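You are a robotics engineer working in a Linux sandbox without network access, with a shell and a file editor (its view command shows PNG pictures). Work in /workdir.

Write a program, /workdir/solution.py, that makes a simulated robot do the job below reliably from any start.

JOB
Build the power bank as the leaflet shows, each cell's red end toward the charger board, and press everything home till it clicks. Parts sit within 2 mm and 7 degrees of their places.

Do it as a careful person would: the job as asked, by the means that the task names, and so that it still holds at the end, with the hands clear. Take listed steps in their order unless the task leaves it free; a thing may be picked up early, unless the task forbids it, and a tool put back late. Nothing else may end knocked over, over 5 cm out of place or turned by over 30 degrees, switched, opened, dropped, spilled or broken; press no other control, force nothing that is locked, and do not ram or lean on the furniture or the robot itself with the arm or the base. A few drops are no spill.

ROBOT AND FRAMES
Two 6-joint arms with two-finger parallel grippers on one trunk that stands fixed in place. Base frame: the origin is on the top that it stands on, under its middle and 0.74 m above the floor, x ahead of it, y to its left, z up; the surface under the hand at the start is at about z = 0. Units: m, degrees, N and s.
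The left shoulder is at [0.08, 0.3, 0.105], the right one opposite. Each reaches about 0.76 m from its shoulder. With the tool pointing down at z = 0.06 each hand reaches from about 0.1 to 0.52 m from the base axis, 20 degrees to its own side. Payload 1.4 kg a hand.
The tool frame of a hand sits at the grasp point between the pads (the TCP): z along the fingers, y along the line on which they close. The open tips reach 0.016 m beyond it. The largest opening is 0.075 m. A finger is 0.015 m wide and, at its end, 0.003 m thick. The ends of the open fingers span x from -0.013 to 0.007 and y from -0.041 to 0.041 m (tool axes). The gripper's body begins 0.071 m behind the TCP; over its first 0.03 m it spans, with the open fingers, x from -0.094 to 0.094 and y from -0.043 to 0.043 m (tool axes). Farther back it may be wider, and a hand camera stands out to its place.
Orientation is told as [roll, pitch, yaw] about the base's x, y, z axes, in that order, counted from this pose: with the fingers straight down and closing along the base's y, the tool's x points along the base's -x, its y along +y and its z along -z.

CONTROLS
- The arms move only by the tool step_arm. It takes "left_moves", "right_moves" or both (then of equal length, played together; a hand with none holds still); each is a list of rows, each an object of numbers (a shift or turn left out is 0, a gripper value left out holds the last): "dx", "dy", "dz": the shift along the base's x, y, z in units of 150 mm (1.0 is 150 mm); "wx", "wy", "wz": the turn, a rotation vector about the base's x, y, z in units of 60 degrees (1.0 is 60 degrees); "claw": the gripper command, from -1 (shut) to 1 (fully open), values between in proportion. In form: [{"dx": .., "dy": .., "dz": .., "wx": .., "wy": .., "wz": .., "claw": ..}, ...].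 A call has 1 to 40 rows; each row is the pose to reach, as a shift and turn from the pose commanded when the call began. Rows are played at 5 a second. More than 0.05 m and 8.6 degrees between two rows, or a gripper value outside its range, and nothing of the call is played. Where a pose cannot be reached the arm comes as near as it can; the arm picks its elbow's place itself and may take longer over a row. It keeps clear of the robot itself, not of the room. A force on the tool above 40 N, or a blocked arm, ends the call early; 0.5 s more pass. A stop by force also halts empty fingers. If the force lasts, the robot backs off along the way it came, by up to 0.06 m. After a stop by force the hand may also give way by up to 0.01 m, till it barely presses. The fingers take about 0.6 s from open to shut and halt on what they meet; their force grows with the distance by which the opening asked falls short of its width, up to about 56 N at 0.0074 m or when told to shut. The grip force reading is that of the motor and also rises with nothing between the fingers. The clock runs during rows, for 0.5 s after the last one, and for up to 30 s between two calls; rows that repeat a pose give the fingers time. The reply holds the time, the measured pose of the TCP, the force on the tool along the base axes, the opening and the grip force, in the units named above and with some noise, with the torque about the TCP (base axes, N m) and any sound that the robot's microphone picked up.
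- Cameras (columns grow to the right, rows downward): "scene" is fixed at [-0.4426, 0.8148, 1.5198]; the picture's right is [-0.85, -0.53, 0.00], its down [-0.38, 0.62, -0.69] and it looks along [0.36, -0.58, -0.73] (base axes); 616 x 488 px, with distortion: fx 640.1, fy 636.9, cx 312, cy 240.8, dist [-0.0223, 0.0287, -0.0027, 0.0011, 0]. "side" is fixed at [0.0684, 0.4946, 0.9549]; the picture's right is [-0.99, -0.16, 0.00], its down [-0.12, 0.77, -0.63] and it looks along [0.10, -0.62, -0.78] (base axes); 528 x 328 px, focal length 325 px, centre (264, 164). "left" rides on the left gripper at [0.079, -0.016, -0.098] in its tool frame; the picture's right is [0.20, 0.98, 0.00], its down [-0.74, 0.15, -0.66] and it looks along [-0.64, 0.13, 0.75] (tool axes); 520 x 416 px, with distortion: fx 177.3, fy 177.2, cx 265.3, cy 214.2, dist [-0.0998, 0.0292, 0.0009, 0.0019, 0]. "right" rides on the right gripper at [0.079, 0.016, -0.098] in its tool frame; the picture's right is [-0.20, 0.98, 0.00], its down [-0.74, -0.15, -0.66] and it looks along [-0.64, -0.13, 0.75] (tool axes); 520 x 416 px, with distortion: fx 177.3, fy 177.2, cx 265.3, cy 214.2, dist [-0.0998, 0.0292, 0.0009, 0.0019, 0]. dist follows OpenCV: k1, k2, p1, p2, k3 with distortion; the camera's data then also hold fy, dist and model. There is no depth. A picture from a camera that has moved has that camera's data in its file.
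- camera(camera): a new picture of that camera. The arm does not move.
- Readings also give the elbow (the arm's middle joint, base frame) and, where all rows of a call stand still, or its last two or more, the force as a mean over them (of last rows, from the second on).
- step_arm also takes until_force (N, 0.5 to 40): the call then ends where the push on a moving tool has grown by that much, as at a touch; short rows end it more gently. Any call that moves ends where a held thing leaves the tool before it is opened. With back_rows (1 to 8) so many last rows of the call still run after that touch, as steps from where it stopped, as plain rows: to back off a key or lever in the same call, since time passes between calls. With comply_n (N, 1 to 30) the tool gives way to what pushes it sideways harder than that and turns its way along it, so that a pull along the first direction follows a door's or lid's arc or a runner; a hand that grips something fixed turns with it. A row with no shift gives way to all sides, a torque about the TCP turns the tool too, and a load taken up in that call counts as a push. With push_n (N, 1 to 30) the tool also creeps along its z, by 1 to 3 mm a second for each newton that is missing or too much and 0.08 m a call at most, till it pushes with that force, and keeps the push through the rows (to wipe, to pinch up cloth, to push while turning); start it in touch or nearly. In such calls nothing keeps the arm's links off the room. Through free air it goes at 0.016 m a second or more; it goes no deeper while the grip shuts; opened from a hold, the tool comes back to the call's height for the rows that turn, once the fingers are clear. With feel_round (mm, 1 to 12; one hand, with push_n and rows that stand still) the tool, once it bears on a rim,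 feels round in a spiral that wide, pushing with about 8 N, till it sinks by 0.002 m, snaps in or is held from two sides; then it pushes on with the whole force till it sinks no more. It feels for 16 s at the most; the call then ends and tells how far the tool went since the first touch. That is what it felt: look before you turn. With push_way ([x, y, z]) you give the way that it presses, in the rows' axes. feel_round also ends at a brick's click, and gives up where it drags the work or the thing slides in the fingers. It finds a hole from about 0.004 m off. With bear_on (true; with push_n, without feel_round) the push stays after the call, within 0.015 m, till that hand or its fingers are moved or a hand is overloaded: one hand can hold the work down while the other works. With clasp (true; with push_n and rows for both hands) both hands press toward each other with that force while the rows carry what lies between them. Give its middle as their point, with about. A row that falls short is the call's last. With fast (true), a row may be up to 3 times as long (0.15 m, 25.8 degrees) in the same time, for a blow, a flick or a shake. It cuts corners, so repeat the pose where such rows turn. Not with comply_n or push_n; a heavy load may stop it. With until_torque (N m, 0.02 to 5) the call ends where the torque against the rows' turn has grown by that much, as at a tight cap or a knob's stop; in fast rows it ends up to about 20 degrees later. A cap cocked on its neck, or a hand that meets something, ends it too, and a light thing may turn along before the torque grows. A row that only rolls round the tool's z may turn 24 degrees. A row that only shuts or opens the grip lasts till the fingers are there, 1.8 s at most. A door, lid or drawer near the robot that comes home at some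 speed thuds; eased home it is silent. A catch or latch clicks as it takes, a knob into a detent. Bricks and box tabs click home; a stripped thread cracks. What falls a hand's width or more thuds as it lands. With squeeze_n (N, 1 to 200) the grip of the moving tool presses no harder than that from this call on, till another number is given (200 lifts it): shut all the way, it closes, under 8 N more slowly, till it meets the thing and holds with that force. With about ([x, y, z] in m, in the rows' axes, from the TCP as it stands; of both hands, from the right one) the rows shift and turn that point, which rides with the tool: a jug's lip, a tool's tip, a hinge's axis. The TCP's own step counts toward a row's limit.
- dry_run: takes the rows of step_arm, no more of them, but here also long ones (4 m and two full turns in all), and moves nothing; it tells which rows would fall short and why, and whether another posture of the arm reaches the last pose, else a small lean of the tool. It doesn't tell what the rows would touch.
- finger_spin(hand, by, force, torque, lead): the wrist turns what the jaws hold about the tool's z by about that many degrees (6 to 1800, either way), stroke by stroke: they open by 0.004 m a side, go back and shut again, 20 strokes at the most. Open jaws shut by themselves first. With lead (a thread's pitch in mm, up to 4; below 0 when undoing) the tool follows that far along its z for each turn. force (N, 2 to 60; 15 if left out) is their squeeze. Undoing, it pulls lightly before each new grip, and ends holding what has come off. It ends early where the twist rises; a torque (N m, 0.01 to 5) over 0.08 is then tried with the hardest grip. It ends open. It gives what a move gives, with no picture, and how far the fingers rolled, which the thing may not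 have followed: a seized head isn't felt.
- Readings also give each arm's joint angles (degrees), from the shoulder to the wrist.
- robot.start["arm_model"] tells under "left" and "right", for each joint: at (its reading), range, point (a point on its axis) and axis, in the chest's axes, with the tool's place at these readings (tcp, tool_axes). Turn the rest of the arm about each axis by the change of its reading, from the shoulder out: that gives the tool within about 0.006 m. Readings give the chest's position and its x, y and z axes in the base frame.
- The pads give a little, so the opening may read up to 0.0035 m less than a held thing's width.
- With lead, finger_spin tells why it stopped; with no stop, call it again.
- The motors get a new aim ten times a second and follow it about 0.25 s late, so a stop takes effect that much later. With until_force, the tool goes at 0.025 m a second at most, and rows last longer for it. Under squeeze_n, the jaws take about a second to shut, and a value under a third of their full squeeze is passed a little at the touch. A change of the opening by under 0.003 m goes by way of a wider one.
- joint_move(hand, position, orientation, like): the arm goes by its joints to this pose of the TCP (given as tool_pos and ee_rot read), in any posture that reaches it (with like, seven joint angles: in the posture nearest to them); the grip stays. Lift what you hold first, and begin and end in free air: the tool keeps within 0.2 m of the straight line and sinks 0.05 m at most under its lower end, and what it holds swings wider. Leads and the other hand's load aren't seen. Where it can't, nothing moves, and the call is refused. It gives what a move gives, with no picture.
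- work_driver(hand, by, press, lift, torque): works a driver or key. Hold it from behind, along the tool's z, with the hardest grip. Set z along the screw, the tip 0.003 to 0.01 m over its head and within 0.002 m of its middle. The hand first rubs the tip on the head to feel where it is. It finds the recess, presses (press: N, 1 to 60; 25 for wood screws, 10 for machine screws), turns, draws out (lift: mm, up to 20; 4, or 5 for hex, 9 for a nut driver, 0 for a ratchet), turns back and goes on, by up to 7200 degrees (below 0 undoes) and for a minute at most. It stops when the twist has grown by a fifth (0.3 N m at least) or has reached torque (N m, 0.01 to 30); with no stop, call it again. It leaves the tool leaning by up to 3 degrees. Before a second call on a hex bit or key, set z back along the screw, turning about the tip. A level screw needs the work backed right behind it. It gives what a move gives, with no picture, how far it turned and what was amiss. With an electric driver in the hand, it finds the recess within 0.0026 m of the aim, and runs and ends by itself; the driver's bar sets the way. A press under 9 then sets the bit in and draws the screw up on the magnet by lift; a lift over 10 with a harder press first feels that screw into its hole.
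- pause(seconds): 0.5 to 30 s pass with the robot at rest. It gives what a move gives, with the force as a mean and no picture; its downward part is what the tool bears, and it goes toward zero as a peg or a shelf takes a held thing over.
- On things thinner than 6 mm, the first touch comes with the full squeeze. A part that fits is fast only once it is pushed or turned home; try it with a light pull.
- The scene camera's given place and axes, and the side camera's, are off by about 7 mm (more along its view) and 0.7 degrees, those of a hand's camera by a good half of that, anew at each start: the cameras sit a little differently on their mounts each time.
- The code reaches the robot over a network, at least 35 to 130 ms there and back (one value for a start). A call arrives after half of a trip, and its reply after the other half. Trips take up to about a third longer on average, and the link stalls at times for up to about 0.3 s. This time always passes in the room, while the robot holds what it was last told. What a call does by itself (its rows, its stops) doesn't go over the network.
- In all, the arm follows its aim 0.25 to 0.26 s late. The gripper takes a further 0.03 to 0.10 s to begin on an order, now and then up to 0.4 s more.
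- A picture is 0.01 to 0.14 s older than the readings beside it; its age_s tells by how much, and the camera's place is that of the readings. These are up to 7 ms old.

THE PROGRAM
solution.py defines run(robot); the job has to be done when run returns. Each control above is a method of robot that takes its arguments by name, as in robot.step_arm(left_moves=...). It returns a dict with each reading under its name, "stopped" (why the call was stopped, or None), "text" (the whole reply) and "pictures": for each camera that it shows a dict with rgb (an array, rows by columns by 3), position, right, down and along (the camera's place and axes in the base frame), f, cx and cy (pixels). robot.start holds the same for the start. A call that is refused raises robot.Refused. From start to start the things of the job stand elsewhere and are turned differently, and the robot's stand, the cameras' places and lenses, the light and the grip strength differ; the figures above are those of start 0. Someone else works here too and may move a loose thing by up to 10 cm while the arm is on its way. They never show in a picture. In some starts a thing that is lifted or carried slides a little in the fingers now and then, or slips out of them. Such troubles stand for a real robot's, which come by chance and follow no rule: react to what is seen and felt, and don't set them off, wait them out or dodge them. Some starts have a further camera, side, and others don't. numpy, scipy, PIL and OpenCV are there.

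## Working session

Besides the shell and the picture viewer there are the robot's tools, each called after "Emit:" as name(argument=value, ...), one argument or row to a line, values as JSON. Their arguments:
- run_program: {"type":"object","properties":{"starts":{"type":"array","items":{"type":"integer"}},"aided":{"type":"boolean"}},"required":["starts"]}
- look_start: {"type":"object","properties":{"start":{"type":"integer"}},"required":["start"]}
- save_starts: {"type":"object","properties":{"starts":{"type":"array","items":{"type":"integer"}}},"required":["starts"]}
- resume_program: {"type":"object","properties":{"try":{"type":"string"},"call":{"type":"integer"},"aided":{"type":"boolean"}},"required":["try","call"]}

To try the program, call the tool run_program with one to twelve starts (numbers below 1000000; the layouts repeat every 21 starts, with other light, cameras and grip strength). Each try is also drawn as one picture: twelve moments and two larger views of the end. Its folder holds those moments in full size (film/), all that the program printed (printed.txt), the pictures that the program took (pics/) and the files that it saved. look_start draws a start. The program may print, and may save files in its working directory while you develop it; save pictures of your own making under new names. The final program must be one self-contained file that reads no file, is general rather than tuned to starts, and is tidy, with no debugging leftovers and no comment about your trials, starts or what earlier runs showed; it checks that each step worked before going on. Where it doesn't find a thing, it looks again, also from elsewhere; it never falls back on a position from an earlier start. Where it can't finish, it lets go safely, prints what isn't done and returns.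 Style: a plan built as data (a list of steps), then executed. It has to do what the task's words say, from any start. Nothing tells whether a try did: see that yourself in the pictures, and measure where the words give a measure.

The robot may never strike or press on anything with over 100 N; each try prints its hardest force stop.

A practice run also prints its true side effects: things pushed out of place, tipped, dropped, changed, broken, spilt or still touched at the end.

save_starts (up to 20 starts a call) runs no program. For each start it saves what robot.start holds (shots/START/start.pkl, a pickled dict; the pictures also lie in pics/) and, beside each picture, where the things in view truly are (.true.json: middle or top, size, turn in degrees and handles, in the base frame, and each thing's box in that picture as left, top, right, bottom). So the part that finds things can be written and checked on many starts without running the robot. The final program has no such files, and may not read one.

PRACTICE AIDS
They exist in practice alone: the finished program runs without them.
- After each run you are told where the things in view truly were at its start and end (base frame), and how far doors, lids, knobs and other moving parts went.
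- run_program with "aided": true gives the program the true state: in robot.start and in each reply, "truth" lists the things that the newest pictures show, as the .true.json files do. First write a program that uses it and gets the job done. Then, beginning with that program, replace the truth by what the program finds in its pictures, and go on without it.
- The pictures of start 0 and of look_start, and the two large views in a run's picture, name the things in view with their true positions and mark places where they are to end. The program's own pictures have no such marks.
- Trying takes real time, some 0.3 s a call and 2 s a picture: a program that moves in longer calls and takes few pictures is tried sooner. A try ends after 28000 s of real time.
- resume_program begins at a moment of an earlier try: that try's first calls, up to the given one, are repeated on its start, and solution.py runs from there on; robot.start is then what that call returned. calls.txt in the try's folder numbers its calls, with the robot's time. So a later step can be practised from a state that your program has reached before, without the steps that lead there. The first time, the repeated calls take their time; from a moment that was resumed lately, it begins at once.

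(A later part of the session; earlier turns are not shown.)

```bash
cd /workdir; cat src/d_arm.py src/e_kit.py src/f_room.py
```

```text
# ---------------------------------------------------------------- the arm

JOINTS = [0, 1, 3, 4, 5, 6]
STIFFNESS = np.array([85, 85, 85, 10, 10, 10]) * np.pi / 180 * 1000
DRAG = np.array([0.3, 0.42, 0.55, 0.45, 0.4, 0.35])
SHIVER = np.array([1.3, 1.7, -1.7, 1.3, -1.3, 1.3])


def shivering(joints, size=1.0):
    """A dying shiver about the joint angles, which frees the joints from their friction."""
    return [joints + SHIVER * share * (-1) ** k for k, share in enumerate(np.linspace(size, 0, round(12 * size)))]


class Chain:
    """The arm's kinematics, with errors: offsets of the joints, the stand's height and lean, the sag."""

    # Joint offsets, their sag under the hand's weight, the stand's height and lean, the hand's mounting.
    USUAL = np.array([0, 0, 0, 0, 0, 0.16, 0.03, 0.95, 1.3, 0, 0, -0.77, -1.4, 0, 0, 0.1, 0])
    DOUBTS = np.array([3, 3, 3, 3, 3, 0.03, 0.05, 0.25, 0.3, 1.5, 0.2, 0.2, 0.6, 0.8, 0.7, 0.2, 0.2])

    def __init__(self, start):
        model, chest = start['arm_model']['right'], np.array(start['chest position'])
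        self.zero, self.limits = np.array(model['at'])[JOINTS], np.array(model['range'])[JOINTS]
        self.points = 1000 * (np.array(model['point'])[JOINTS] + chest)
        self.axes = unit(np.array(model['axis'])[JOINTS])
        self.rest = from_axes(1000 * (model['tcp'] + chest), *model['tool_axes']) @ TIP
        self.foot = self.points[0] * (1, 1, 0)
        self.set_errors(np.zeros(len(self.DOUBTS)))

    def set_errors(self, errors):
        self.errors = errors
        self.offsets, self.sag = np.r_[0, errors[:5]], np.r_[0, errors[5:9], 0]
        self.stand = frame((0, 0, errors[9]), (*errors[10:12], 0))
        self.hand = self.rest @ frame(errors[12:15], (*errors[15:17], 0))

    def stiff_links(self, angles):
        pose, points, axes = self.stand, [], []
        for point, axis, angle in zip(self.points, self.axes, np.radians(angles)):
            points.append(pose[:3, :3] @ point + pose[:3, 3])
            axes.append(pose[:3, :3] @ axis)
            turn = np.eye(4)
            turn[:3, :3] = cv2.Rodrigues(axis * angle)[0]
            turn[:3, 3] = point - turn[:3, :3] @ point
            pose = pose @ turn
        return pose @ self.hand, np.array(points), np.array(axes)

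    def links(self, joints):
        """The hand's pose, and a point on each joint's axis and that axis."""
        angles = joints + self.offsets - self.zero
        pose, points, axes = self.stiff_links(angles)
        if not self.sag.any():
            return pose, points, axes
        levers = carry(pose, (-40, 0, -110)) - points
        return self.stiff_links(angles + self.sag * (levers[:, 0] * axes[:, 1] - levers[:, 1] * axes[:, 0]) / 100)

    def pose(self, joints):
        return self.links(joints)[0]

    def rates(self, joints):
        """The hand's pose, and the step that it makes for a degree of each joint."""
        pose, points, axes = self.links(joints)
        return pose, np.vstack([np.radians(np.cross(axes, pose[:3, 3] - points)).T, axes.T])

    def solve(self, pose, joints=None):
        """The joint angles for a pose of the hand, or None."""
        if joints is None:
            wrist = carry(pose, (-45, 0, -150)) - self.foot
            swing = heading(wrist)
            joints = np.array([swing, 15, 95, 60, 90, wrapped(swing - heading(np.cross(pose[:3, 1], UP)))])
        for _ in range(20):
            now, rates = self.rates(joints)
            error = offset(pose, now)
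            if np.abs(error).max() < 1e-3:
                return joints
            change = np.linalg.solve(rates.T @ rates + 1e-5 * np.eye(6), rates.T @ error)
            joints = joints + change * min(1, 30 / np.abs(change).max())
        return None

    def calibrate(self, sights):
        """Fits the errors to sights of one thing at rest: pairs of a view and the thing's fit there."""
        held = [inverse(view.hand) @ fit.pose for view, fit in sights]
        weights = [np.linalg.cholesky(np.linalg.inv(fit.doubt + spread(0.5, 0.5, 0.5, 0.2, 0.2, 0.2))).T
                   for _, fit in sights]

        def thing(guess):
            return frame((guess[0], guess[1], 0), (0, 0, guess[2]))

        def misfit(guess):
            self.set_errors(guess[3:])
            return np.concatenate([weight @ offset(self.pose(view.joints) @ lay, thing(guess))
                                   for (view, _), lay, weight in zip(sights, held, weights)])

        start = sights[0][1].pose
        guess = np.r_[start[:2, 3], heading(start[:3, 0]), self.errors]
        prior = np.diag(np.r_[0, 0, 0, self.DOUBTS ** -2.0])
        for width in (1000, 1000, 10, 4, 3):
            gaps = misfit(guess)
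            slopes = np.array([misfit(guess + 0.05 * step) - gaps for step in np.eye(len(guess))]) / 0.05
            trust = np.repeat(1 / (1 + (length(gaps.reshape(-1, 6)) / width) ** 2), 6)
            guess = guess - np.linalg.solve(slopes * trust @ slopes.T + prior,
                                            slopes * trust @ gaps + prior @ (guess - np.r_[0, 0, 0, self.USUAL]))
        return thing(guess), length(misfit(guess).reshape(-1, 6))

    def slack(self, joints):
        return np.minimum(joints - self.limits[:, 0], self.limits[:, 1] - joints).min()


class Arm:
    """The right arm. Its soft joints are steered one by one, allowing for their friction."""

    def __init__(self, robot):
        self.robot = robot
        self.clicks = 0
        self.told, self.chain = Chain(robot.start), Chain(robot.start)
        self.chain.set_errors(Chain.USUAL)
        self.read(robot.start)
        self.aim, self.goal = self.reading, self.joints

    def read(self, reply):
        """Takes in a reply; a pop, with which a part comes loose again, undoes a click."""
        turn = Rotation.from_euler('xyz', reply['right_ee_rot'], degrees=True).as_rotvec(degrees=True)
        self.reading = frame(1000 * np.array(reply['right_tool_pos']), turn) @ DOWN
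        rough = np.array(reply['right_joint angles'])[JOINTS]
        joints = self.told.solve(self.reading @ TIP, rough)
        self.joints = rough if joints is None else joints
        self.opening = 1000 * reply['right_width']
        self.force = np.array(reply.get('right_mean force', reply['right_force']))
        self.listen(reply)

    def listen(self, reply):
        heard = ' '.join(line for line in reply['text'].splitlines() if line.startswith('heard'))
        self.clicks += heard.count('snap') + heard.count('click') - heard.count('pop')

    @property
    def pose(self):
        return self.chain.pose(self.joints)

    def solve(self, pose):
        joints = self.chain.solve(pose, self.goal)
        if joints is None:
            raise Trouble('a pose is out of reach')
        return joints

    def tool(self, joints):
        """The tool's pose, as the robot reckons it, at these joint angles."""
        return self.told.pose(np.clip(joints, *(self.told.limits + (0.3, -0.3)).T)) @ inverse(TIP)

    def rows(self, poses, opening=None):
        """The poses as rows; their turns run on past 180 degrees."""
        claw = {} if opening is None else {'claw': float(np.clip(opening / 37.5 - 1, -1, 1))}
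        steps = [np.zeros(6)] + [offset(pose, self.aim) for pose in poses]
        for last, step in zip(steps, steps[1:]):
            if length(step[3:] - last[3:]) > 180:
                step[3:] -= 360 * unit(step[3:])
        return [dict(zip(('dx', 'dy', 'dz', 'wx', 'wy', 'wz'), (step / np.repeat((150, 60), 3)).tolist()), **claw)
                for step in steps[1:]]

    def allows(self, path, opening=None):
        """Whether the robot itself finds the path, and a shiver at its end, in reach and clear of its body."""
        path = path[::-(len(path) // 36 + 1)][::-1] + [path[-1] + SHIVER, path[-1] - SHIVER]
        reply = self.robot.dry_run(right_moves=self.rows(map(self.tool, path), opening))
        self.listen(reply)
        if 'no clear posture' in reply['text']:
            raise Unreachable('a pose is too close to the robot')
        return 'fall short' not in reply['text']

    def play(self, path, opening=None, **options):
        """Sends the joint angles of the path as rows."""
        poses, last = [], self.aim
        for pose in map(self.tool, path):
            step = offset(pose, last)
            count = int(max(length(step[:3]) / 45, length(step[3:]) / 8)) + 1
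            poses += [nudged(last, step * (k + 1) / count) for k in range(count)]
            last = pose
        self.goal = path[-1]
        while poses:
            count = next((k for k, pose in enumerate(poses[:40]) if length(offset(pose, self.aim)[3:]) > 165), 40)
            some, poses = poses[:count], poses[count:]
            reply = self.robot.step_arm(right_moves=self.rows(some, opening), **options)
            self.read(reply)
            if reply['stopped'] or 'out of reach' in reply['text']:
                self.aim, self.goal = self.reading, self.joints
                raise Trouble(reply['stopped'] or 'a pose is out of reach')
            self.aim = some[-1]

    def glide(self, pose, opening=None, pace=8, shake=0):
        """Goes straight to the pose, leading each joint by its friction, and shivers there if told to."""
        start = self.chain.pose(self.goal)
        step = offset(pose, start)
        count = int(max(length(step[:3]) / pace, length(step[3:]) / 5)) + 1
        path = [self.solve(nudged(start, step * k / count)) for k in range(count + 1)]
        led = [b + DRAG * np.clip((b - a) / (0.1 / count), -1, 1) for a, b in zip(path, path[1:])]
        self.play(led + (shivering(path[-1], shake) if shake else led[-1:] * 3 + path[-1:]), opening)

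    def settle(self, pose, opening=None, within=0.6, tries=2):
        """Brings the fingertips to a pose in free air. What the arm stays off shows where its aim truly lies."""
        for _ in range(tries):
            if length(offset(pose, self.chain.pose(self.goal))) > 3:
                self.glide(pose, opening, shake=1)
            else:
                self.play(shivering(self.solve(pose)), opening)
            error = offset(self.reading, self.aim)
            if length(self.force) < 3.5:
                scatter = length(pose[:3, 3] - self.chain.foot) / 60
                self.aim = nudged(self.aim, error * np.clip(length(error[:3]) / scatter, 0.3, 0.9))
            if length(error[:2]) < within and abs(error[2]) < 2 * within:
                break

    def make_up(self, pose, within):
        """Moves on by what the fingertips have stayed off the pose, unless they bear on something."""
        for _ in range(2):
            if length(offset(self.pose, pose)[:3]) > within and length(self.force) < 4:
                self.aim, self.goal = self.reading, self.joints
                self.glide(pose)

    def push(self, pose, force):
        """Aims so far under the pose that the fingertips press down there with about that force (N)."""
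        joints = self.solve(pose)
        bent = joints - force * np.degrees(self.chain.rates(joints)[1][2]) / STIFFNESS
        self.play([(self.goal + bent) / 2, bent, bent])

    def grip(self, opening, squeeze=None):
        """Moves the fingers alone."""
        self.play([self.goal] * 4, opening, **({'squeeze_n': squeeze} if squeeze else {}))


# ---------------------------------------------------------------- the kit

@dataclass
class Hint:
    """A patch of colour that gives a part away: its sizes, where on the part it lies, and the
    headings that the part may have, counted from the patch's."""
    colour: str
    long: tuple
    short: tuple
    anchor: tuple
    headings: tuple


def around(*middles, reach=5):
    return tuple(m + d for m in middles for d in (-reach, 0, reach))


def strip_hints(colour):
    return [Hint(colour, (42, 85), (1, 50), (0, 0, 10), around(90, reach=6))]


HINTS = {
    'shell': [Hint('white', (110, 260), (45, 130), (0, 0, 15), around(0, reach=4) + (-9, 9))],
    'lid': [Hint('blue', (120, 225), (45, 105), (0, 0, 5), around(0, 180, reach=4))],
    'cell': [Hint('green', (38, 90), (10, 40), (4, 0, 0), around(0, 180, reach=8)),
             Hint('red', (8, 36), (4, 26), (-28.5, 0, 0), tuple(range(0, 360, 12)))],
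    'strap': [Hint('orange', (45, 90), (7, 36), (0, 0, 5), around(90))],
    'board': [Hint('silver', (9, 30), (7, 24), (-4.5, y, 8), around(0, 90, 180, 270, reach=12)) for y in (-21, 21)],
    'display': [Hint('cyan', (7, 28), (4, 22), (0, 0, 16), tuple(range(0, 180, 12)))],
    'cap': [Hint('blue', (6, 34), (4, 18), (0, 0, 8), (0,))],
    'red strip': strip_hints('red'), 'yellow strip': strip_hints('yellow'), 'black strip': strip_hints('shade'),
}

# The heights at which a part's underside may lie: on its holder or a tray, or on the table.
LEVELS = {
    'shell': (0,), 'lid': (17.4, 0), 'cell': (0, 5), 'strap': (10, 0), 'board': (13, 0), 'display': (0, 5),
    'cap': (0, 5), 'red strip': (5, 0), 'yellow strip': (5, 0), 'black strip': (5, 0),
}
ANY_LEVEL = (0, 5, 11, 17, 24)

# Points that show more of a colour than those opposite, and so tell a part's two ends apart.
TELLS = {
    'shell': ('red', PLUS_SIGNS),
    'lid': ('gap', np.array([(x, y, 5.4) for x in (-76, -72) for y in (-1, 3, 7)])),
}

LEAST_SUPPORT = {'black strip': 0.82}
LOOSE = spread(10, 10, 3, 0.3, 0.3, 10)
TILTED = spread(10, 10, 4, 3, 3, 10)
ASKEW = spread(6, 6, 5, 12, 12, 10)


def underside(kind, pose):
    return carry(pose, SHAPES[kind].corners)[:, 2].min()


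def rests(kind, strayed):
    """The ways in which a part may rest on a level: the cap falls over easily, a strip once out of its holder."""
    return (UPRIGHT, FALLEN) if kind == 'cap' or strayed and 'strip' in kind else (UPRIGHT,)


def merit(fit):
    return fit.support * fit.seen ** 0.3


def best_fit(view, kind, poses, span, doubt=None, others=(), reach=4):
    """The best fit that starts from one of the poses, or None if the picture bears none out."""
    shape, fits = LOOKS[kind], []
    doubt = (TILTED if kind == 'cell' else LOOSE) if doubt is None else doubt
    for pose in view.search(shape, poses, span, others):
        fit = view.fit(shape, pose, doubt, others, reach=reach)
        if fit.support > LEAST_SUPPORT.get(kind, 0.6) and fit.seen > 0.35 and view.likeness(shape, fit.pose, others) > 0.5:
            fits.append(fit)
    return max(fits, key=merit, default=None)


def table_round(view, kind, pose):
    """The share of the ground round a part's foot that is bare table."""
    corners = carry(pose, SHAPES[kind].corners)
    ring = corners + 4 * unit((corners - corners.mean(0)) * (1, 1, 0))
    ring[:, 2] = corners[:, 2].min()
    shown = view.shows_table(ring)[view.in_sight(ring, [(SHAPES[kind], pose)])]
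    return shown.mean() if len(shown) else 0.5


def on_its_level(kind, fit, bare):
    """The fit laid flat on one of the part's usual levels, if it is close to that; bare tells table from tray."""
    flat, levels = laid_flat(fit.pose), sorted(LEVELS[kind])
    levels, reach = (levels[:1], 7) if bare > 0.6 else (levels[-1:], 4.5) if bare < 0.2 else (levels, 2.5)
    lack = min((level + 0.7 - underside(kind, flat) for level in levels), key=abs)
    if abs(lack) > reach or angle_between(flat[:3, 0], fit.pose[:3, 0]) > 6:
        return fit
    return blended(fit, Fit(raised(flat, lack), spread(99, 99, 0.3, 0.2, 0.2, 99), fit.support, fit.seen))


def seam_tell(view, pose):
    """How much the picture speaks for this pose of a fallen cap: a dark seam runs round its hollow end's third."""
    eye = unit(carry(inverse(pose), view.camera[:3, 3]) * (1, 1, 0))
    arc = np.array([4 * direction(heading(eye) + turn) for turn in range(-40, 41, 20)])
    shades = np.array([view.tint_at(carry(pose, arc + z * UP), 'black').mean() for z in np.arange(3, 12.1, 0.25)])
    ridges = shades[4:-4] - (shades[:-8] + shades[8:]) / 2
    return ridges[:12].max() - ridges[-12:].max()


def tell(view, kind, pose):
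    """How much the picture speaks for this pose, and against the one turned end for end."""
    colour, points = TELLS[kind]
    ends = [carry(pose, points * (s, s, 1)) for s in (1, -1)]
    tints = [view.tint_at(p[seen], colour).mean() if (seen := view.in_sight(p)).sum() >= 3 else np.nan for p in ends]
    return tints[0] - tints[1]


def sightings(view, kind, wanted, doubt=None, reach=4, strayed=False, others=()):
    """Fits of all the parts of a kind that the view shows at places that are wanted; strayed ones may lie anyhow."""
    found, levels = [], ANY_LEVEL if strayed else LEVELS[kind]
    for hint in HINTS[kind]:
        lays = [rest @ frame(-np.array(hint.anchor)) for rest in rests(kind, strayed)]
        for middle, long, short, angle in view.patches(hint.colour, levels[0] - underside(kind, lays[0])):
            known = any(SHAPES[kind].distance(carry(inverse(f.pose), middle)) < 5 for f in found)
            if known or not (hint.long[0] < long < hint.long[1] and hint.short[0] < short < hint.short[1] and wanted(middle)):
                continue
            poses = [frame(view.on_level(view.pixels(middle), level - underside(kind, lay)), (0, 0, angle + turn)) @ lay
                     for lay in lays for level in levels for turn in hint.headings]
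            fit = best_fit(view, kind, poses, 5 + 0.1 * long, doubt, others, reach)
            if fit and kind in TELLS and tell(view, kind, fit.pose) < 0:
                fit = best_fit(view, kind, [fit.pose @ HALF_TURN], 3, doubt, others, reach)
            if fit and (kind not in TELLS or tell(view, kind, fit.pose) > 12):
                found.append(fit)
    return found


# ---------------------------------------------------------------- the room

# Balls that cover the hand but for its fingers, and the wider ones that the robot keeps clear of itself.
HAND_BALLS = np.array([(77, 16, -100, 23), (-45, 0, -110, 48), (-17, 36, -80, 26), (-17, -36, -80, 26),
                       (-15, 45, -55, 20), (-15, -45, -55, 20), (-45, 42, -65, 20), (-45, -42, -65, 20)], float)
GUARD_BALLS = np.array([(84, 20, -134, 46), (-22, 29, -76, 71), (-20, -37, -77, 64), (2, 41, -22, 40),
                        (3, -40, -19, 39), (-63, 0, -203, 78)], float)
LEAFLET_LEAN = np.radians(22)
CRUISE = 42


def load_of(opening, kind=None, hold=None):
    """The corners of the fingers, and of the part that they hold, in the hand's frame."""
    fingers = [finger_points(side, opening)[:2].reshape(-1, 3) for side in (-1, 1)]
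    return np.vstack(fingers + ([carry(inverse(hold), SHAPES[kind].corners)] if kind else []))


def distance_to_segment(points, a, b):
    share = np.clip((points - a) @ (b - a) / ((b - a) @ (b - a)), 0, 1)
    return length(points - a - share[:, None] * (b - a))


class Room:
    """What the arm keeps clear of. Until the wall and the leaflets are seen, it assumes them close by."""

    def __init__(self, arm):
        self.chain, self.told = arm.chain, arm.told
        self.wall = frame((300, -630, 0), (0, 0, -90))
        self.stand = frame((470, -300, 0))
        self.leaflets = np.arange(-500, 700, 10.0)

    def measure(self, views):
        """Finds the lines where the table meets the wall and the leaflets; their x points off the table."""
        self.wall = self.border(views, -90, range(270, 520, 4), np.arange(20, 420, 8.0)) @ frame((10, 0, 0))
        self.stand = self.border(views, 0, range(380, 560, 4), np.arange(-280, 100, 8.0))
        along = np.arange(-500, 700, 10.0)
        behind = carry(self.stand, [(x, y, 0) for y in along for x in range(10, 80, 10)])
        bare = (consensus(views, View.shows_table, behind).reshape(len(along), -1) > 0.6).any(1)
        self.leaflets = along[ndimage.binary_opening(~ndimage.binary_opening(bare, np.ones(3)), np.ones(9))]

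    def border(self, views, way, distances, along):
        best, distances = [], np.array(distances)
        for turn in np.arange(-8, 8.1, 1):
            line_frame = frame(self.chain.foot, (0, 0, way + turn))
            points = carry(line_frame, [(x, y, 0) for x in distances for y in along])
            green = consensus(views, View.greenness, points).reshape(len(distances), -1)
            steps = np.nan_to_num(green[:-4] + green[1:-3] - green[3:-1] - green[4:]).clip(-0.2, 0.2).mean(1) / 2
            best.append((steps.max(), line_frame @ frame((distances[steps.argmax() + 2], 0, 0))))
        contrast, pose = max(best, key=first)
        if contrast < 0.01:
            raise Trouble("the table's border was not seen")
        return pose

    def gaps(self, points):
        """How far each point is from the wall, the leaflets and the mast."""
        x, y, z = carry(inverse(self.stand), points).T
        before = z * np.sin(LEAFLET_LEAN) - x * np.cos(LEAFLET_LEAN)
        beside = np.abs(y[:, None] - np.r_[self.leaflets, 1e4]).min(1) - 10
        return np.min([-carry(inverse(self.wall), points)[:, 0], np.maximum(before, beside), length(points[:, :2]) - 62], 0)

    def own_gap(self, joints):
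        """The room that is left, as the robot reckons it, between the hand and the arm's foot or its upper link."""
        hand, points, _ = self.told.links(joints)
        balls = carry(hand, GUARD_BALLS[:, :3])
        foot = length(np.maximum(np.abs(balls - self.told.foot) - (7, 76, 50), 0))
        return (np.minimum(foot, distance_to_segment(balls, *points[1:3]) - 15) - GUARD_BALLS[:, 3]).min()

    def gap(self, joints, load):
        """The least room that the arm has, and its load: the corners of the fingers and of what they hold."""
        hand, points, _ = self.chain.links(joints)
        balls, sizes, load = carry(hand, HAND_BALLS[:, :3]), HAND_BALLS[:, 3], carry(hand, load)
        return np.r_[self.gaps(points[2:]) - (45, 48, 55, 45), self.gaps(balls) - sizes, self.gaps(load), balls[:, 2] - sizes,
                     distance_to_segment(load, self.chain.foot, self.chain.foot + 70 * UP) - 38, self.own_gap(joints) + 12].min()

    def strain(self, pose, load):
        """How awkward a pose of the hand is; inf if the arm cannot take it."""
        joints = self.chain.solve(pose)
        if joints is None:
            return np.inf
        slack, gap = self.chain.slack(joints), self.gap(joints, load)
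        if slack < 2.5 or gap < 8:
            return np.inf
        return abs(joints[5]) / 60 + np.exp((10 - slack) / 5) + np.exp((25 - gap) / 10)

    def leg(self, a, b):
        """Joint angles from a to b, along which the fingertips' height changes evenly."""
        ends = self.chain.pose(a), self.chain.pose(b)
        count = int(max(np.abs(b - a).max() / 7, length(ends[1][:3, 3] - ends[0][:3, 3]) / 35)) + 2
        path = []
        for share in np.sin(np.linspace(0, np.pi / 2, count + 1)[1:]) * 0.4 + np.linspace(0, 0.6, count + 1)[1:]:
            joints = a + share * (b - a)
            pose = self.chain.pose(joints)
            lack = ends[0][2, 3] + share * (ends[1][2, 3] - ends[0][2, 3]) - pose[2, 3]
            level = self.chain.solve(raised(pose, lack), joints)
            path.append(level if level is not None and (lack > 0 or self.chain.slack(level) > 2) else joints)
        return path

    def routes(self, start, goal, load):
        """The clear ways between two sets of joint angles: direct, or by poses nearer to the middle."""
        def hub(joints):
            swing = np.clip(joints[0], -30, 30)
            pose = frame(self.chain.foot + 240 * direction(swing) + (0, 0, 70), (0, 0, swing - joints[5])) @ DOWN
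            return self.chain.solve(pose, np.r_[swing, 10, 100, 60, 90, joints[5]])

        least = min(self.gap(start, load) - 3, self.gap(goal, load) - 3, 15)
        for stops in ([], [hub(start)], [hub(goal)], [hub(start), hub(goal)]):
            stops = [start, *stops, goal]
            path = [joints for a, b in zip(stops, stops[1:]) for joints in self.leg(a, b)]
            if all(self.gap(joints, load) > least for joints in path):
                yield path


def consensus(views, reading, points):
    """For each point, the mean of what the views read there, the nearer ones counting more."""
    read = np.array([reading(view, points) for view in views])
    weights = np.array([length(points - view.camera[:3, 3]) ** -4 for view in views]) * np.isfinite(read)
    return np.nansum(read * weights, 0) / np.where(weights.any(0), weights.sum(0), np.nan)
```

```bash
cd /workdir; cat src/g_grips.py src/h_bench.py
```

```text
# ---------------------------------------------------------------- grips

@dataclass
class Grip:
    """A way to hold a part: between which point's sides, turned how, how wide, and how far the tips
    reach beyond that point. One that does not fit serves only to move the part; one with a pitch
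    is for a part that has fallen over. To let go, the fingers open by the slack."""
    point: tuple
    yaw: float
    width: float
    depth: float
    fits: bool = True
    cost: float = 0.0
    slack: float = 4.0
    pitch: float = 0.0

    def hold(self, pitch=0, roll=0, skew=0):
        """The hand's pose in the part's frame."""
        return (frame(self.point, (0, 0, self.yaw + skew)) @ DOWN @ frame(turn=(0, self.pitch + pitch, 0)) @
                frame(turn=(roll, 0, 0)) @ frame((0, 0, self.depth)))


def both_ways(point, yaw, *rest, **options):
    return [Grip(point, yaw + turn, *rest, **options) for turn in (0, 180)]


STRIP_GRIPS = both_ways((0, 0, 15), 90, 3, 0.5)
RED_STRIP_GRIPS = both_ways((0, 12, 15), 90, 3, 0.5) + both_ways((0, -12, 15), 90, 3, 0.5)
GRIPS = {
    'board': both_ways((-3, 0, 6.5), 0, 54.6, 0.8, slack=2.4),
    'cap': [Grip((0, 0, 11), 0, 8, 3, slack=3)] +
           [Grip((0, 0, z), 0, 8, depth, False, pitch=s * pitch) for s in (-1, 1) for z, depth, pitch in ((6, -3.5, 50), (8, 1.4, 90))],
    'display': [Grip((0, y, 12), 90, 14, 3, cost=abs(y) / 4, slack=2.6) for y in (-3, 0, 3)] + [Grip((0, 0, 11), 0, 18, 3, False)],
    'red strip': RED_STRIP_GRIPS, 'yellow strip': STRIP_GRIPS, 'black strip': STRIP_GRIPS,
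    'cell': both_ways((0, 0, 0), 0, 18, 2.5) + both_ways((0, 0, 0), 90, 65, 3, False) +
            [grip for x in (-16, 16) for grip in both_ways((x, 0, 0), 0, 18, 2.5, cost=3)] +
            [grip for x in (-24, 24) for grip in both_ways((x, 0, 0), 0, 18, 0, False, 5)],
    'strap': [Grip((0, 0, 5), 90, 14, 2), Grip((0, 0, 5), 0, 68, 2, cost=1)],
    'lid': both_ways((0, 0, 4), 0, 68, 2),
    'shell': [grip for x in either_way((0, 20, 40)) for grip in both_ways((x, 0, 16), 0, 68, 2, cost=abs(x) / 15)],
}

# The turns about its upright axis that leave a part as it is.
TWINS = {'cap': range(0, 360, 15), 'display': (0, 180), 'strap': (0, 180),
         'red strip': (0, 180), 'yellow strip': (0, 180), 'black strip': (0, 180)}

# How far the hand may pitch, roll and skew from a grip. The pads square the part up as they close.
LEANS = {
    'lid': ((0,), (0,), (0,)), 'shell': ((0, 12), (0,), (0,)), 'board': ((0, 12), (0,), (0,)), 'strap': ((0, 12, 24), (0, 10), (0,)),
    'cell': ((0, 12, 24, 35), (0, 12, 24), (0,)), 'cap': ((0, 12, 24, 35), (0, 10), (0,)),
    'display': ((0, 12, 24, 33), (0, 10, 20), (0, 22)),
}


MOST_TILT = 40


def tilt(hand):
    return angle_between(hand[:3, 2], -UP)


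def rest_for(hold):
    """How to set down a part that is held so: as upright as the hand allows, if it then stands, else on its side."""
    excess = tilt(hold) - MOST_TILT
    angle = 0 if excess < 0 else excess if excess < 15 else 90
    return frame(turn=angle * unit(np.cross(hold[:3, 2], -UP)))


def twins(kind, pose):
    return [pose @ frame(turn=(0, 0, turn)) for turn in TWINS.get(kind, (0,))]


def finger_room(hand, openings, others, floor=-100):
    """The least distance of the fingers, and of the rest of the hand, from the other shapes and the floor."""
    skin = [SKIN[s] + (0, s * opening / 2, 0) for s in (-1, 1) for opening in openings]
    points = carry(hand, np.vstack(skin + [HAND_BALLS[:, :3]]))
    sizes = np.r_[np.zeros(len(points) - len(HAND_BALLS)), HAND_BALLS[:, 3]]
    gaps = [(shape.distance(carry(inverse(pose), points)) - sizes).min() for shape, pose in others
            if (length(points - carry(pose, shape.middle)) - sizes).min() < shape.radius + 3]
    return min(gaps + [points[:, 2].min() - floor])


def drawn_back(hand, load, height):
    """The hand drawn back along its fingers until none of its load is under that height."""
    lack = max(0, height - carry(hand, load)[:, 2].min())
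    return hand @ frame((0, 0, lack / hand[2, 2]))


@dataclass
class Pick:
    """A grip on a part: the hand's pose in the part's frame, its opening, and its hold once the part is lifted."""
    grip: Grip
    reach: np.ndarray
    opening: float
    hold: np.ndarray
    cost: float


def picks(room, kind, pose, others):
    """The picks that the arm can make, the easiest first."""
    leans = itertools.product(*map(either_way, LEANS.get(kind, ((0, 12, 24), (0,), (0,)))))
    ways = [(grip.cost + sum((np.abs(lean) / (12, 8, 7)) ** 1.5), grip, lean)
            for lean in leans for grip in GRIPS[kind] if not (grip.pitch and any(lean))]
    floor, found = min(underside(kind, pose), 5) - 0.5, []
    for cost, grip, lean in sorted(ways, key=first):
        while found and found[0].cost < cost + 1:
            yield found.pop(0)
        width = grip.width + abs(lean[2]) / 5
        load = load_of(min(width + 8, 75))
        for twin in twins(kind, np.eye(4)):
            reach = twin @ grip.hold(*lean)
            strain = room.strain(pose @ reach, load) if tilt(pose @ reach) < MOST_TILT + 2 else np.inf
            if strain < np.inf and room.strain(drawn_back(pose @ reach, load, CRUISE + 8), load) < np.inf:
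                for spare in (6, 4, 2.2):
                    opening = min(width + 2 * spare, 75)
                    if finger_room(pose @ reach, (opening, grip.width), others, floor) > 0.6:
                        pick = Pick(grip, reach, opening, grip.hold(lean[0]), cost + strain + (6 - spare) / 2)
                        bisect.insort(found, pick, key=lambda pick: pick.cost)
                        break
    yield from found


def drop_height(hand, grip, others):
    """How far above this pose the fingers must stay so that they have room to let go."""
    for height in np.arange(0, 22, 0.5):
        if finger_room(raised(hand, height), (grip.width, grip.width + grip.slack - 0.4), others) > 0.4:
            return height
    return np.inf


def landings(room, kind, hold, grip, stages, others):
    """The turns with which the part, held so, can pass the stages and be let go: each after its cost, the best first."""
    load = load_of(grip.width, kind, hold)
    options = [(room.strain(stages[-1] @ turn @ hold, load), turn) for turn in twins(kind, np.eye(4)) if grip.fits]
    options = [(strain + drop_height(stages[-1] @ turn @ hold, grip, others) / 2, turn)
               for strain, turn in sorted(options, key=first)[:6]
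               if strain < np.inf and room.strain(drawn_back(stages[0] @ turn @ hold, load, CRUISE), load) < np.inf]
    return sorted((option for option in options if option[0] < np.inf), key=first)


# ---------------------------------------------------------------- the bench

# Places to look from: bearing and distance from the arm's foot, the hand's yaw and its pitch.
FIRST_LOOKS = [(45, 200, 0, 0), (20, 200, 0, 0), (-5, 200, 0, 0), (-30, 200, 0, 0)]
FURTHER_LOOKS = [(-55, 200, 0, 0), (-80, 190, 20, 0), (-55, 350, 0, -12), (-35, 400, 0, -15), (-5, 370, 0, -12),
                 (25, 390, 0, -15), (50, 330, 0, -10), (65, 200, 0, 0), (30, 170, 0, 22), (-35, 170, 0, 22)]

# The hand's yaw, pitch and roll, and its distance, for the looks at the shell that calibrate the arm.
TOUR = [(0, 0, 0, 60), (45, -20, 0, 70), (95, 0, 0, 60), (55, 15, 0, 80), (10, 0, 20, 70), (0, 22, 0, 70),
        (-10, 0, -20, 70), (-55, 15, 0, 80), (-95, 0, 0, 60), (-45, -20, 0, 70), (0, -25, 0, 80)]

ROUGH = spread(20, 20, 10, 4, 4, 8)
ARM_SLACK = spread(0.6, 0.6, 0.6, 0.3, 0.3, 0.3)
RESTING = spread(4, 4, 1, 0.6, 0.6, 4)
SEATED = spread(1, 1, 1.5, 2, 2, 2)
GRIPPED = spread(0.7, 0.6, 0.8, 0.7, 0.7, 0.9)
STEADY = spread(0.2, 0.6, 0.25, 0.7, 0.4, 0.9)
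SLID = spread(0.8, 0.6, 4, 0.7, 1, 0.9)
SWUNG = spread(0, 0, 0, 0, 8, 0)
TABLE = np.stack(np.meshgrid(np.arange(-60, 540, 5.0), np.arange(-740, 100, 5.0), [0], indexing='ij'), -1)[:, :, 0]


def camera_pose(picture):
    return from_axes(1000 * np.array(picture['position']), picture['right'], picture['down'], picture['along'])


@dataclass(eq=False)
class Part:
    kind: str
    pose: np.ndarray
    worth: float = 0.0
    strayed: bool = False
    spurned: bool = False
    tried: list = field(default_factory=list)

    @property
    def body(self):
        return SHAPES[self.kind], self.pose

    @property
    def middle(self):
        return carry(self.pose, SHAPES[self.kind].middle)

    def overlaps(self, other):
        if other.kind == self.kind and length((other.middle - self.middle)[:2]) < 16:
            return True
        return any(SHAPES[a.kind].distance(carry(inverse(a.pose), b.middle)) < 3 for a, b in ((self, other), (other, self)))


@dataclass
class Posture:
    """A way in which a part may lie: poses to search from, their doubt, its odds, and the sights that bore it out."""
    poses: list
    doubt: np.ndarray
    odds: float
    sights: list = field(default_factory=list)

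    @property
    def weight(self):
        return self.odds * sum(merit(fit) for _, fit in self.sights)


def postures(part):
    """The ways in which a part that is roughly known may lie."""
    flat, middle = laid_flat(part.pose), SHAPES[part.kind].middle
    ways = [Posture([nudged(flat, (0, 0, 0, 0, 0, turn)) for turn in (-6, 0, 6)], None, 1)]
    for rest in rests(part.kind, part.strayed):
        if part.strayed or abs(rest[2, 2] - flat[2, 2]) > 0.5:
            ways.append(Posture([frame(part.middle, (0, 0, yaw)) @ rest @ frame(-middle) for yaw in range(0, 360, 15)], None, 0.97))
    if part.strayed:
        steps = [(0, 0, height, *lean, 0) for height in (0, 6) for lean in ((0, 0), (15, 0), (-15, 0), (0, 15), (0, -15))]
        ways.append(Posture([nudged(part.pose, step) for step in steps], ASKEW, 0.9))
    return ways


class Bench:
    """Moves the hand about, and keeps what its camera has shown of the things on the table."""

    def __init__(self, robot, todo):
        self.robot, self.arm, self.todo = robot, Arm(robot), todo
        self.room = Room(self.arm)
        picture = robot.start['pictures']['right']
        self.lens, self.gains = Lens(picture), np.ones(3, np.float32)
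        self.mount = self.given = inverse(self.arm.reading @ TIP) @ camera_pose(picture)
        self.shell = None
        self.loose = []
        self.seated = []
        self.held = self.grip = None
        self.votes = np.zeros((2, *TABLE.shape[:2]))

    @property
    def bare(self):
        """Which spots of the table are bare, by the views' votes against and for."""
        return self.votes[1] > 0.5 * self.votes[0]

    def assembly(self):
        """The shell and what is seated in it; the seated parts' poses are kept in the shell's frame."""
        return [(SHAPES['shell'], self.shell)] + [(SHAPES[p.kind], self.shell @ p.pose) for p in self.seated]

    def others(self, but=None):
        bodies = [part.body for part in self.loose if part is not but and part.worth > 0.2]
        return bodies if but and but.kind == 'shell' else bodies + self.assembly()

    def load(self, opening=None):
        """The corners of the fingers and of the held part, whose pose is kept in the hand's frame."""
        opening = max(self.arm.opening, opening or 0)
        return load_of(opening, self.held.kind, inverse(self.held.pose)) if self.held else load_of(opening)

    def in_hand(self, view):
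        return [(SHAPES[self.held.kind], view.hand @ self.held.pose)] if self.held else []

    def way(self, pose, opening=None):
        """Joint angles that lead to the pose over the top of everything on the table."""
        chain, start, load = self.arm.chain, self.arm.goal, self.load(opening)
        up = chain.solve(drawn_back(chain.pose(start), load, CRUISE), start)
        over, goal = chain.solve(drawn_back(pose, load, CRUISE)), chain.solve(pose)
        if over is None or goal is None:
            raise Unreachable('a pose is out of reach')
        up = start if up is None else up
        rise, sink = (self.room.leg(a, b) if np.abs(a - b).max() > 0.3 else [] for a, b in ((start, up), (over, goal)))
        for route in self.room.routes(up, over, load):
            if self.arm.allows(rise + route + sink, opening):
                return rise + route + sink
        raise Unreachable('there is no clear way')

    def can_reach(self, *poses, opening=None):
        try:
            return all(self.way(pose, opening) is not None for pose in poses)
        except Unreachable:
            return False

    def travel(self, pose, opening=None):
        self.arm.play(self.way(pose, opening), opening)

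    def look(self):
        reply = self.robot.camera(camera='right')
        self.arm.listen(reply)
        picture = reply['pictures']['right']
        joints = self.arm.told.solve(camera_pose(picture) @ inverse(self.given), self.arm.joints)
        return View(picture['rgb'] * self.gains, self.lens, joints, self.arm.chain.pose(joints), self.mount, self.arm.opening)

    def looks_from(self, poses, openings=(None,)):
        """The views from those of the poses that the arm can take."""
        for pose, opening in zip(poses, itertools.cycle(openings)):
            if self.room.strain(pose, self.load(opening)) < np.inf:
                with contextlib.suppress(Unreachable):
                    self.travel(pose, opening)
                    yield self.look()

    def outlooks(self, places):
        return [frame(self.arm.chain.foot + distance * direction(bearing) + (0, 0, 110), (0, 0, bearing + yaw)) @
                frame(turn=(0, pitch, 0)) @ DOWN for bearing, distance, yaw, pitch in places]

    def tour(self):
        bearing = heading(self.shell[:3, 3] - self.arm.chain.foot)
        poses = [frame(self.shell[:3, 3] + (0, 0, 24), (0, 0, bearing + yaw)) @ frame(turn=(roll, pitch, 0)) @ DOWN @
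                 frame((ahead, 0, -distance)) for ahead in (-30, -85, 25) for yaw, pitch, roll, distance in TOUR]
        return [drawn_back(pose, load_of(75), CRUISE + 25) for pose in poses]

    def get_bearings(self):
        """Finds the camera's true place on the hand, the arm's errors, the room and the parts."""
        views = list(self.looks_from(self.outlooks(FIRST_LOOKS), (75, 15)))
        grey = np.mean([view.rgb[375:410, 260:330].mean((0, 1)) for view in views], 0)
        self.gains = self.gains * (grey.mean() / grey)
        for view in views:
            view.rgb *= grey.mean() / grey
        self.fit_mount(views)
        further = self.looks_from(self.outlooks(FURTHER_LOOKS))
        while not self.calibrate(views):
            views.append(next(further, None))
            if views[-1] is None:
                raise Trouble('the shell is nowhere to be seen')
        for _ in range(4):
            tour = list(itertools.islice(self.looks_from(self.tour(), (75, 15)), len(TOUR)))
            self.fit_mount(views + tour)
            agreeing = self.calibrate(tour + views)
            views = tour + views[:12]
            self.room.measure(views)
            if agreeing >= 10:
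                break
            views = list(self.looks_from(self.outlooks(FIRST_LOOKS), (75, 15)))
            self.calibrate(views)
        else:
            raise Trouble('the views of the shell do not agree')
        further = list(self.looks_from(self.outlooks(FURTHER_LOOKS), (15,)))
        self.room.measure(views + further)
        for view in views + further:
            self.notice(view, 600 * (view in views[-4:] + further))

    def fit_mount(self, views):
        self.mount = find_mount(views, self.given)
        for view in views:
            view.mount = self.mount

    def calibrate(self, views):
        """Fits the arm's errors and the shell's pose to the views; tells how many of them agree."""
        sights = [(view, fit) for view in views
                  for fit in sightings(view, 'shell', lambda spot: spot[0] < 450 and spot[1] < 0, ROUGH, 6)
                  if fit.support > 0.75 and fit.seen > 0.5]
        if not sights:
            return 0
        self.shell, misfits = self.arm.chain.calibrate(sights)
        for view in views:
            view.hand = self.arm.chain.pose(view.joints)
        return (misfits < 4).sum() if np.mean(misfits < 4) > 0.7 else 1

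    def in_shell(self, spot):
        return (np.abs(carry(inverse(self.shell), spot)[:2]) < (89, 34)).all()

    def on_table(self, view, spot):
        """Whether a part of the kit can lie where the view shows this spot: not on a leaflet, nor among the other kit."""
        return (spot[0] > 0 and length(spot - self.arm.chain.foot) < 620 and carry(inverse(self.room.wall), spot)[0] > -750 and
                self.room.gaps(np.linspace(view.camera[:3, 3], spot, 40)).min() > 0)

    def notice(self, view, within=600, strayed=None):
        """Takes note of the bare table and the loose parts near the hand; the strayed kind may also be in the shell."""
        def wanted(spot):
            near = length((spot - view.hand[:3, 3])[:2]) < within
            return near and self.on_table(view, spot) and (kind == strayed or not self.in_shell(spot))

        shown = view.shows_table(TABLE.reshape(-1, 3)).reshape(TABLE.shape[:2])
        self.votes += np.array([shown == 0, shown == 1]) * length(TABLE - view.camera[:3, 3]) ** -4
        for kind in dict.fromkeys(step.kind for step in self.todo):
            seats = [Part(kind, self.shell @ part.pose).middle for part in self.seated if part.kind == kind]
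            for fit in sightings(view, kind, wanted, strayed=kind == strayed, others=self.assembly() * (kind == strayed)):
                part = Part(kind, fit.pose, merit(fit) ** 4 * 200 / length(fit.pose[:3, 3] - view.camera[:3, 3]))
                part.strayed = self.in_shell(part.middle) or kind == strayed and 'strip' in kind
                if all(length(part.middle - seat) > 12 for seat in seats):
                    self.note(part)

    def note(self, part):
        """Adds the part to the loose ones, unless one that was seen better lies in its place."""
        rivals = [old for old in self.loose if old.overlaps(part)]
        if all(part.worth > old.worth * (0.7 if old.kind == part.kind else 1) for old in rivals):
            self.loose = [old for old in self.loose if old not in rivals] + [part]

    def find(self, kind):
        """A loose part of that kind: one that has strayed, else the likeliest. Looks round if none is known."""
        views = self.looks_from(self.outlooks(FIRST_LOOKS + FURTHER_LOOKS), (15,))
        while not (known := [part for part in self.loose if part.kind == kind and not part.spurned]):
            view = next(views, None)
            if view is None:
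                self.loose = [part for part in self.loose if part.kind != kind]
                raise Missing(f'no {kind} is to be seen within reach')
            self.notice(view, strayed=kind)
        return max(known, key=lambda part: (part.strayed, part.worth))

    def vantages(self, part, eyes):
        """Poses of the hand from which the camera shows the part whole, and otherwise than from these eyes."""
        load, now, options = load_of(75), self.arm.pose, []
        bearing = heading(part.middle - self.arm.chain.foot)
        for yaw, pitch, x, y in itertools.product(range(-90, 91, 30), (0, -20, 20), (-30, 15, 55, 95), (-105, -50, 16, 80, 135)):
            pose = frame(part.middle, (0, 0, bearing + yaw)) @ frame(turn=(0, pitch, 0)) @ DOWN @ frame((-x, -y, -30))
            pose = drawn_back(pose, load, CRUISE + 8)
            ray = part.middle - carry(pose, self.mount[:3, 3])
            apart = min((angle_between(part.middle - eye, ray) for eye in eyes), default=90)
            edgewise = max(0, 0.57 - abs(unit(ray) @ part.pose[:3, 0])) * ('strip' in part.kind)
            options.append((max(0, 40 - apart) / 4 + length(ray) / 25 + 25 * edgewise + abs(pitch) / 20 +
                            abs(wrapped(heading(pose[:3, 0]) - heading(now[:3, 0]))) / 60, pose))

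        def rated(cost, pose):
            view, corners = View(None, self.lens, None, pose, self.mount, 75), carry(part.pose, SHAPES[part.kind].corners)
            if view.in_sight(corners).mean() < 0.6:
                return np.inf, pose
            return cost + 12 * (1 - view.in_sight(corners, self.assembly()).mean()) + self.room.strain(pose, load), pose

        options = itertools.starmap(rated, sorted(options, key=first))
        return [pose for _, pose in sorted(itertools.islice(filter(lambda o: o[0] < np.inf, options), 16), key=first)]

    def locate(self, part):
        """Looks at a loose part from two sides; returns its fit, or forgets the part if it is not there."""
        views, ways, shown = [], postures(part), 0
        while shown < 2 and len(views) < 3 + 2 * shown:
            eyes = [view.camera[:3, 3] for view in views]
            if not (view := next(self.looks_from(self.vantages(part, eyes), (75,)), None)):
                break
            views.append(view)
            for way in ways:
                if fit := best_fit(view, part.kind, way.poses, 8 if way.sights else 12, way.doubt, self.assembly()):
                    way.poses = [nudged(fit.pose, (0, 0, 0, 0, 0, turn)) for turn in (-3, 0, 3)]
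                    way.sights.append((view, fit))
            likeliest = max(ways, key=lambda way: way.weight)
            if shown := len(likeliest.sights):
                part.pose, part.worth = likeliest.sights[-1][1].pose, 9
        if not shown:
            self.loose.remove(part)
            for view in views:
                self.notice(view, strayed=part.kind if part.strayed else None)
            return None
        _, fit = max((self.fused(part.kind, way, views) for way in ways if way.sights), key=first)
        if part.kind == 'cap' and abs(fit.pose[2, 2]) < 0.5:
            other = fit.pose @ frame((0, 0, 15), (180, 0, 0))
            fit.pose = max(fit.pose, other, key=lambda pose: sum(seam_tell(view, pose) for view in views))
        part.pose = fit.pose
        self.notice(views[-1], 150)
        return fit

    def fused(self, kind, way, views):
        """How well all the views bear a posture out, and the fit that its sights give together."""
        fit = functools.reduce(blended, [view.loosened(fit, ARM_SLACK) for view, fit in way.sights])
        if way.doubt is None and not self.in_shell(fit.pose[:3, 3]):
            fit = on_its_level(kind, fit, np.mean([table_round(view, kind, seen.pose) for view, seen in way.sights]))
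        supports = [view.fit(LOOKS[kind], fit.pose, ARM_SLACK, self.assembly(), reach=2).support for view in views]
        return way.odds * np.power(supports, 3).sum(), fit

    def sight_shell(self, view):
        """Updates the shell's pose from the view; tells whether it shows the shell."""
        others = self.assembly()[1:] + self.in_hand(view)
        level = levelled(self.shell, self.shell[2, 3])
        fit = view.fit(SHAPES['shell'], level, RESTING, others, self.shell)
        for turns, span in (((-3, 0, 3), 8), (range(-12, 13, 3), 25)):
            if fit.support < 0.88:
                found = best_fit(view, 'shell', [level @ frame(turn=(0, 0, turn)) for turn in turns], span, RESTING, others)
                fit = max(filter(None, (fit, found)), key=merit)
        shown = fit.seen > 0.17 and fit.support > (0.68 if length(offset(fit.pose, self.shell)) < 3 else 0.8)
        if shown:
            self.shell = fit.pose
        return shown

    def find_shell(self):
        """Looks for the shell round where it was, and then all over the table."""
        hint, = HINTS['shell']
        for view in self.looks_from(self.tour()[::5] + self.outlooks(FIRST_LOOKS + FURTHER_LOOKS)):
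            old = self.shell
            guesses = [frame((*middle[:2], 0), (0, 0, angle + 180 * (abs(wrapped(angle - heading(old[:3, 0]))) > 90)))
                       for middle, long, short, angle in view.patches(hint.colour, hint.anchor[2])
                       if hint.long[0] < long < hint.long[1] and hint.short[0] < short < hint.short[1]]
            for self.shell in [old] + guesses:
                if self.sight_shell(view):
                    return
            self.shell = old
        raise Missing('the shell is nowhere to be seen')

    def sight_held(self, view, doubt, others=()):
        """Updates the held part's pose in the hand from the view; tells whether it shows the part.

        The pads keep the part square between them: it can only have slid along them or, if it is long, swung.
        """
        held, shape = self.held, SHAPES[self.held.kind]
        pose = view.hand @ held.pose
        axes = np.kron(np.eye(2), view.hand[:3, :3])
        axes[:3, 3:] = np.radians(np.cross(axes[3:, 3:].T, pose[:3, 3] - view.hand[:3, 3])).T
        fit = view.fit(shape, pose, axes @ doubt @ axes.T, others)
        moved = abs(offset(inverse(view.hand) @ fit.pose, held.pose)[2]) > 1.3
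        margin = 0.3 if 'strip' in held.kind else -0.01 if moved else 0.12
        if fit.support + margin < 0.97 or margin < 0:
            long = np.ptp(carry(held.pose, shape.corners)[:, 0]) > 40
            starts = [raised(view.hand @ frame(turn=(0, swing, 0)) @ held.pose, -drop)
                      for swing in (range(-24, 25, 6) if long else (0,)) for drop in range(-4, 11, 2)]
            wide = axes @ (SLID + long * SWUNG) @ axes.T
            slipped = max((view.fit(shape, pose, wide, others, start, 3)
                           for start in view.search(shape, starts, 0.5, others)), key=merit, default=fit)
            if slipped.support > fit.support + margin:
                fit = slipped
        if fit.support > 0.45:
            held.pose = nudged(held.pose, offset(inverse(view.hand) @ fit.pose, held.pose) * (1, 0, 1, 0, 1, 0))
        return fit.support > 0.45
```

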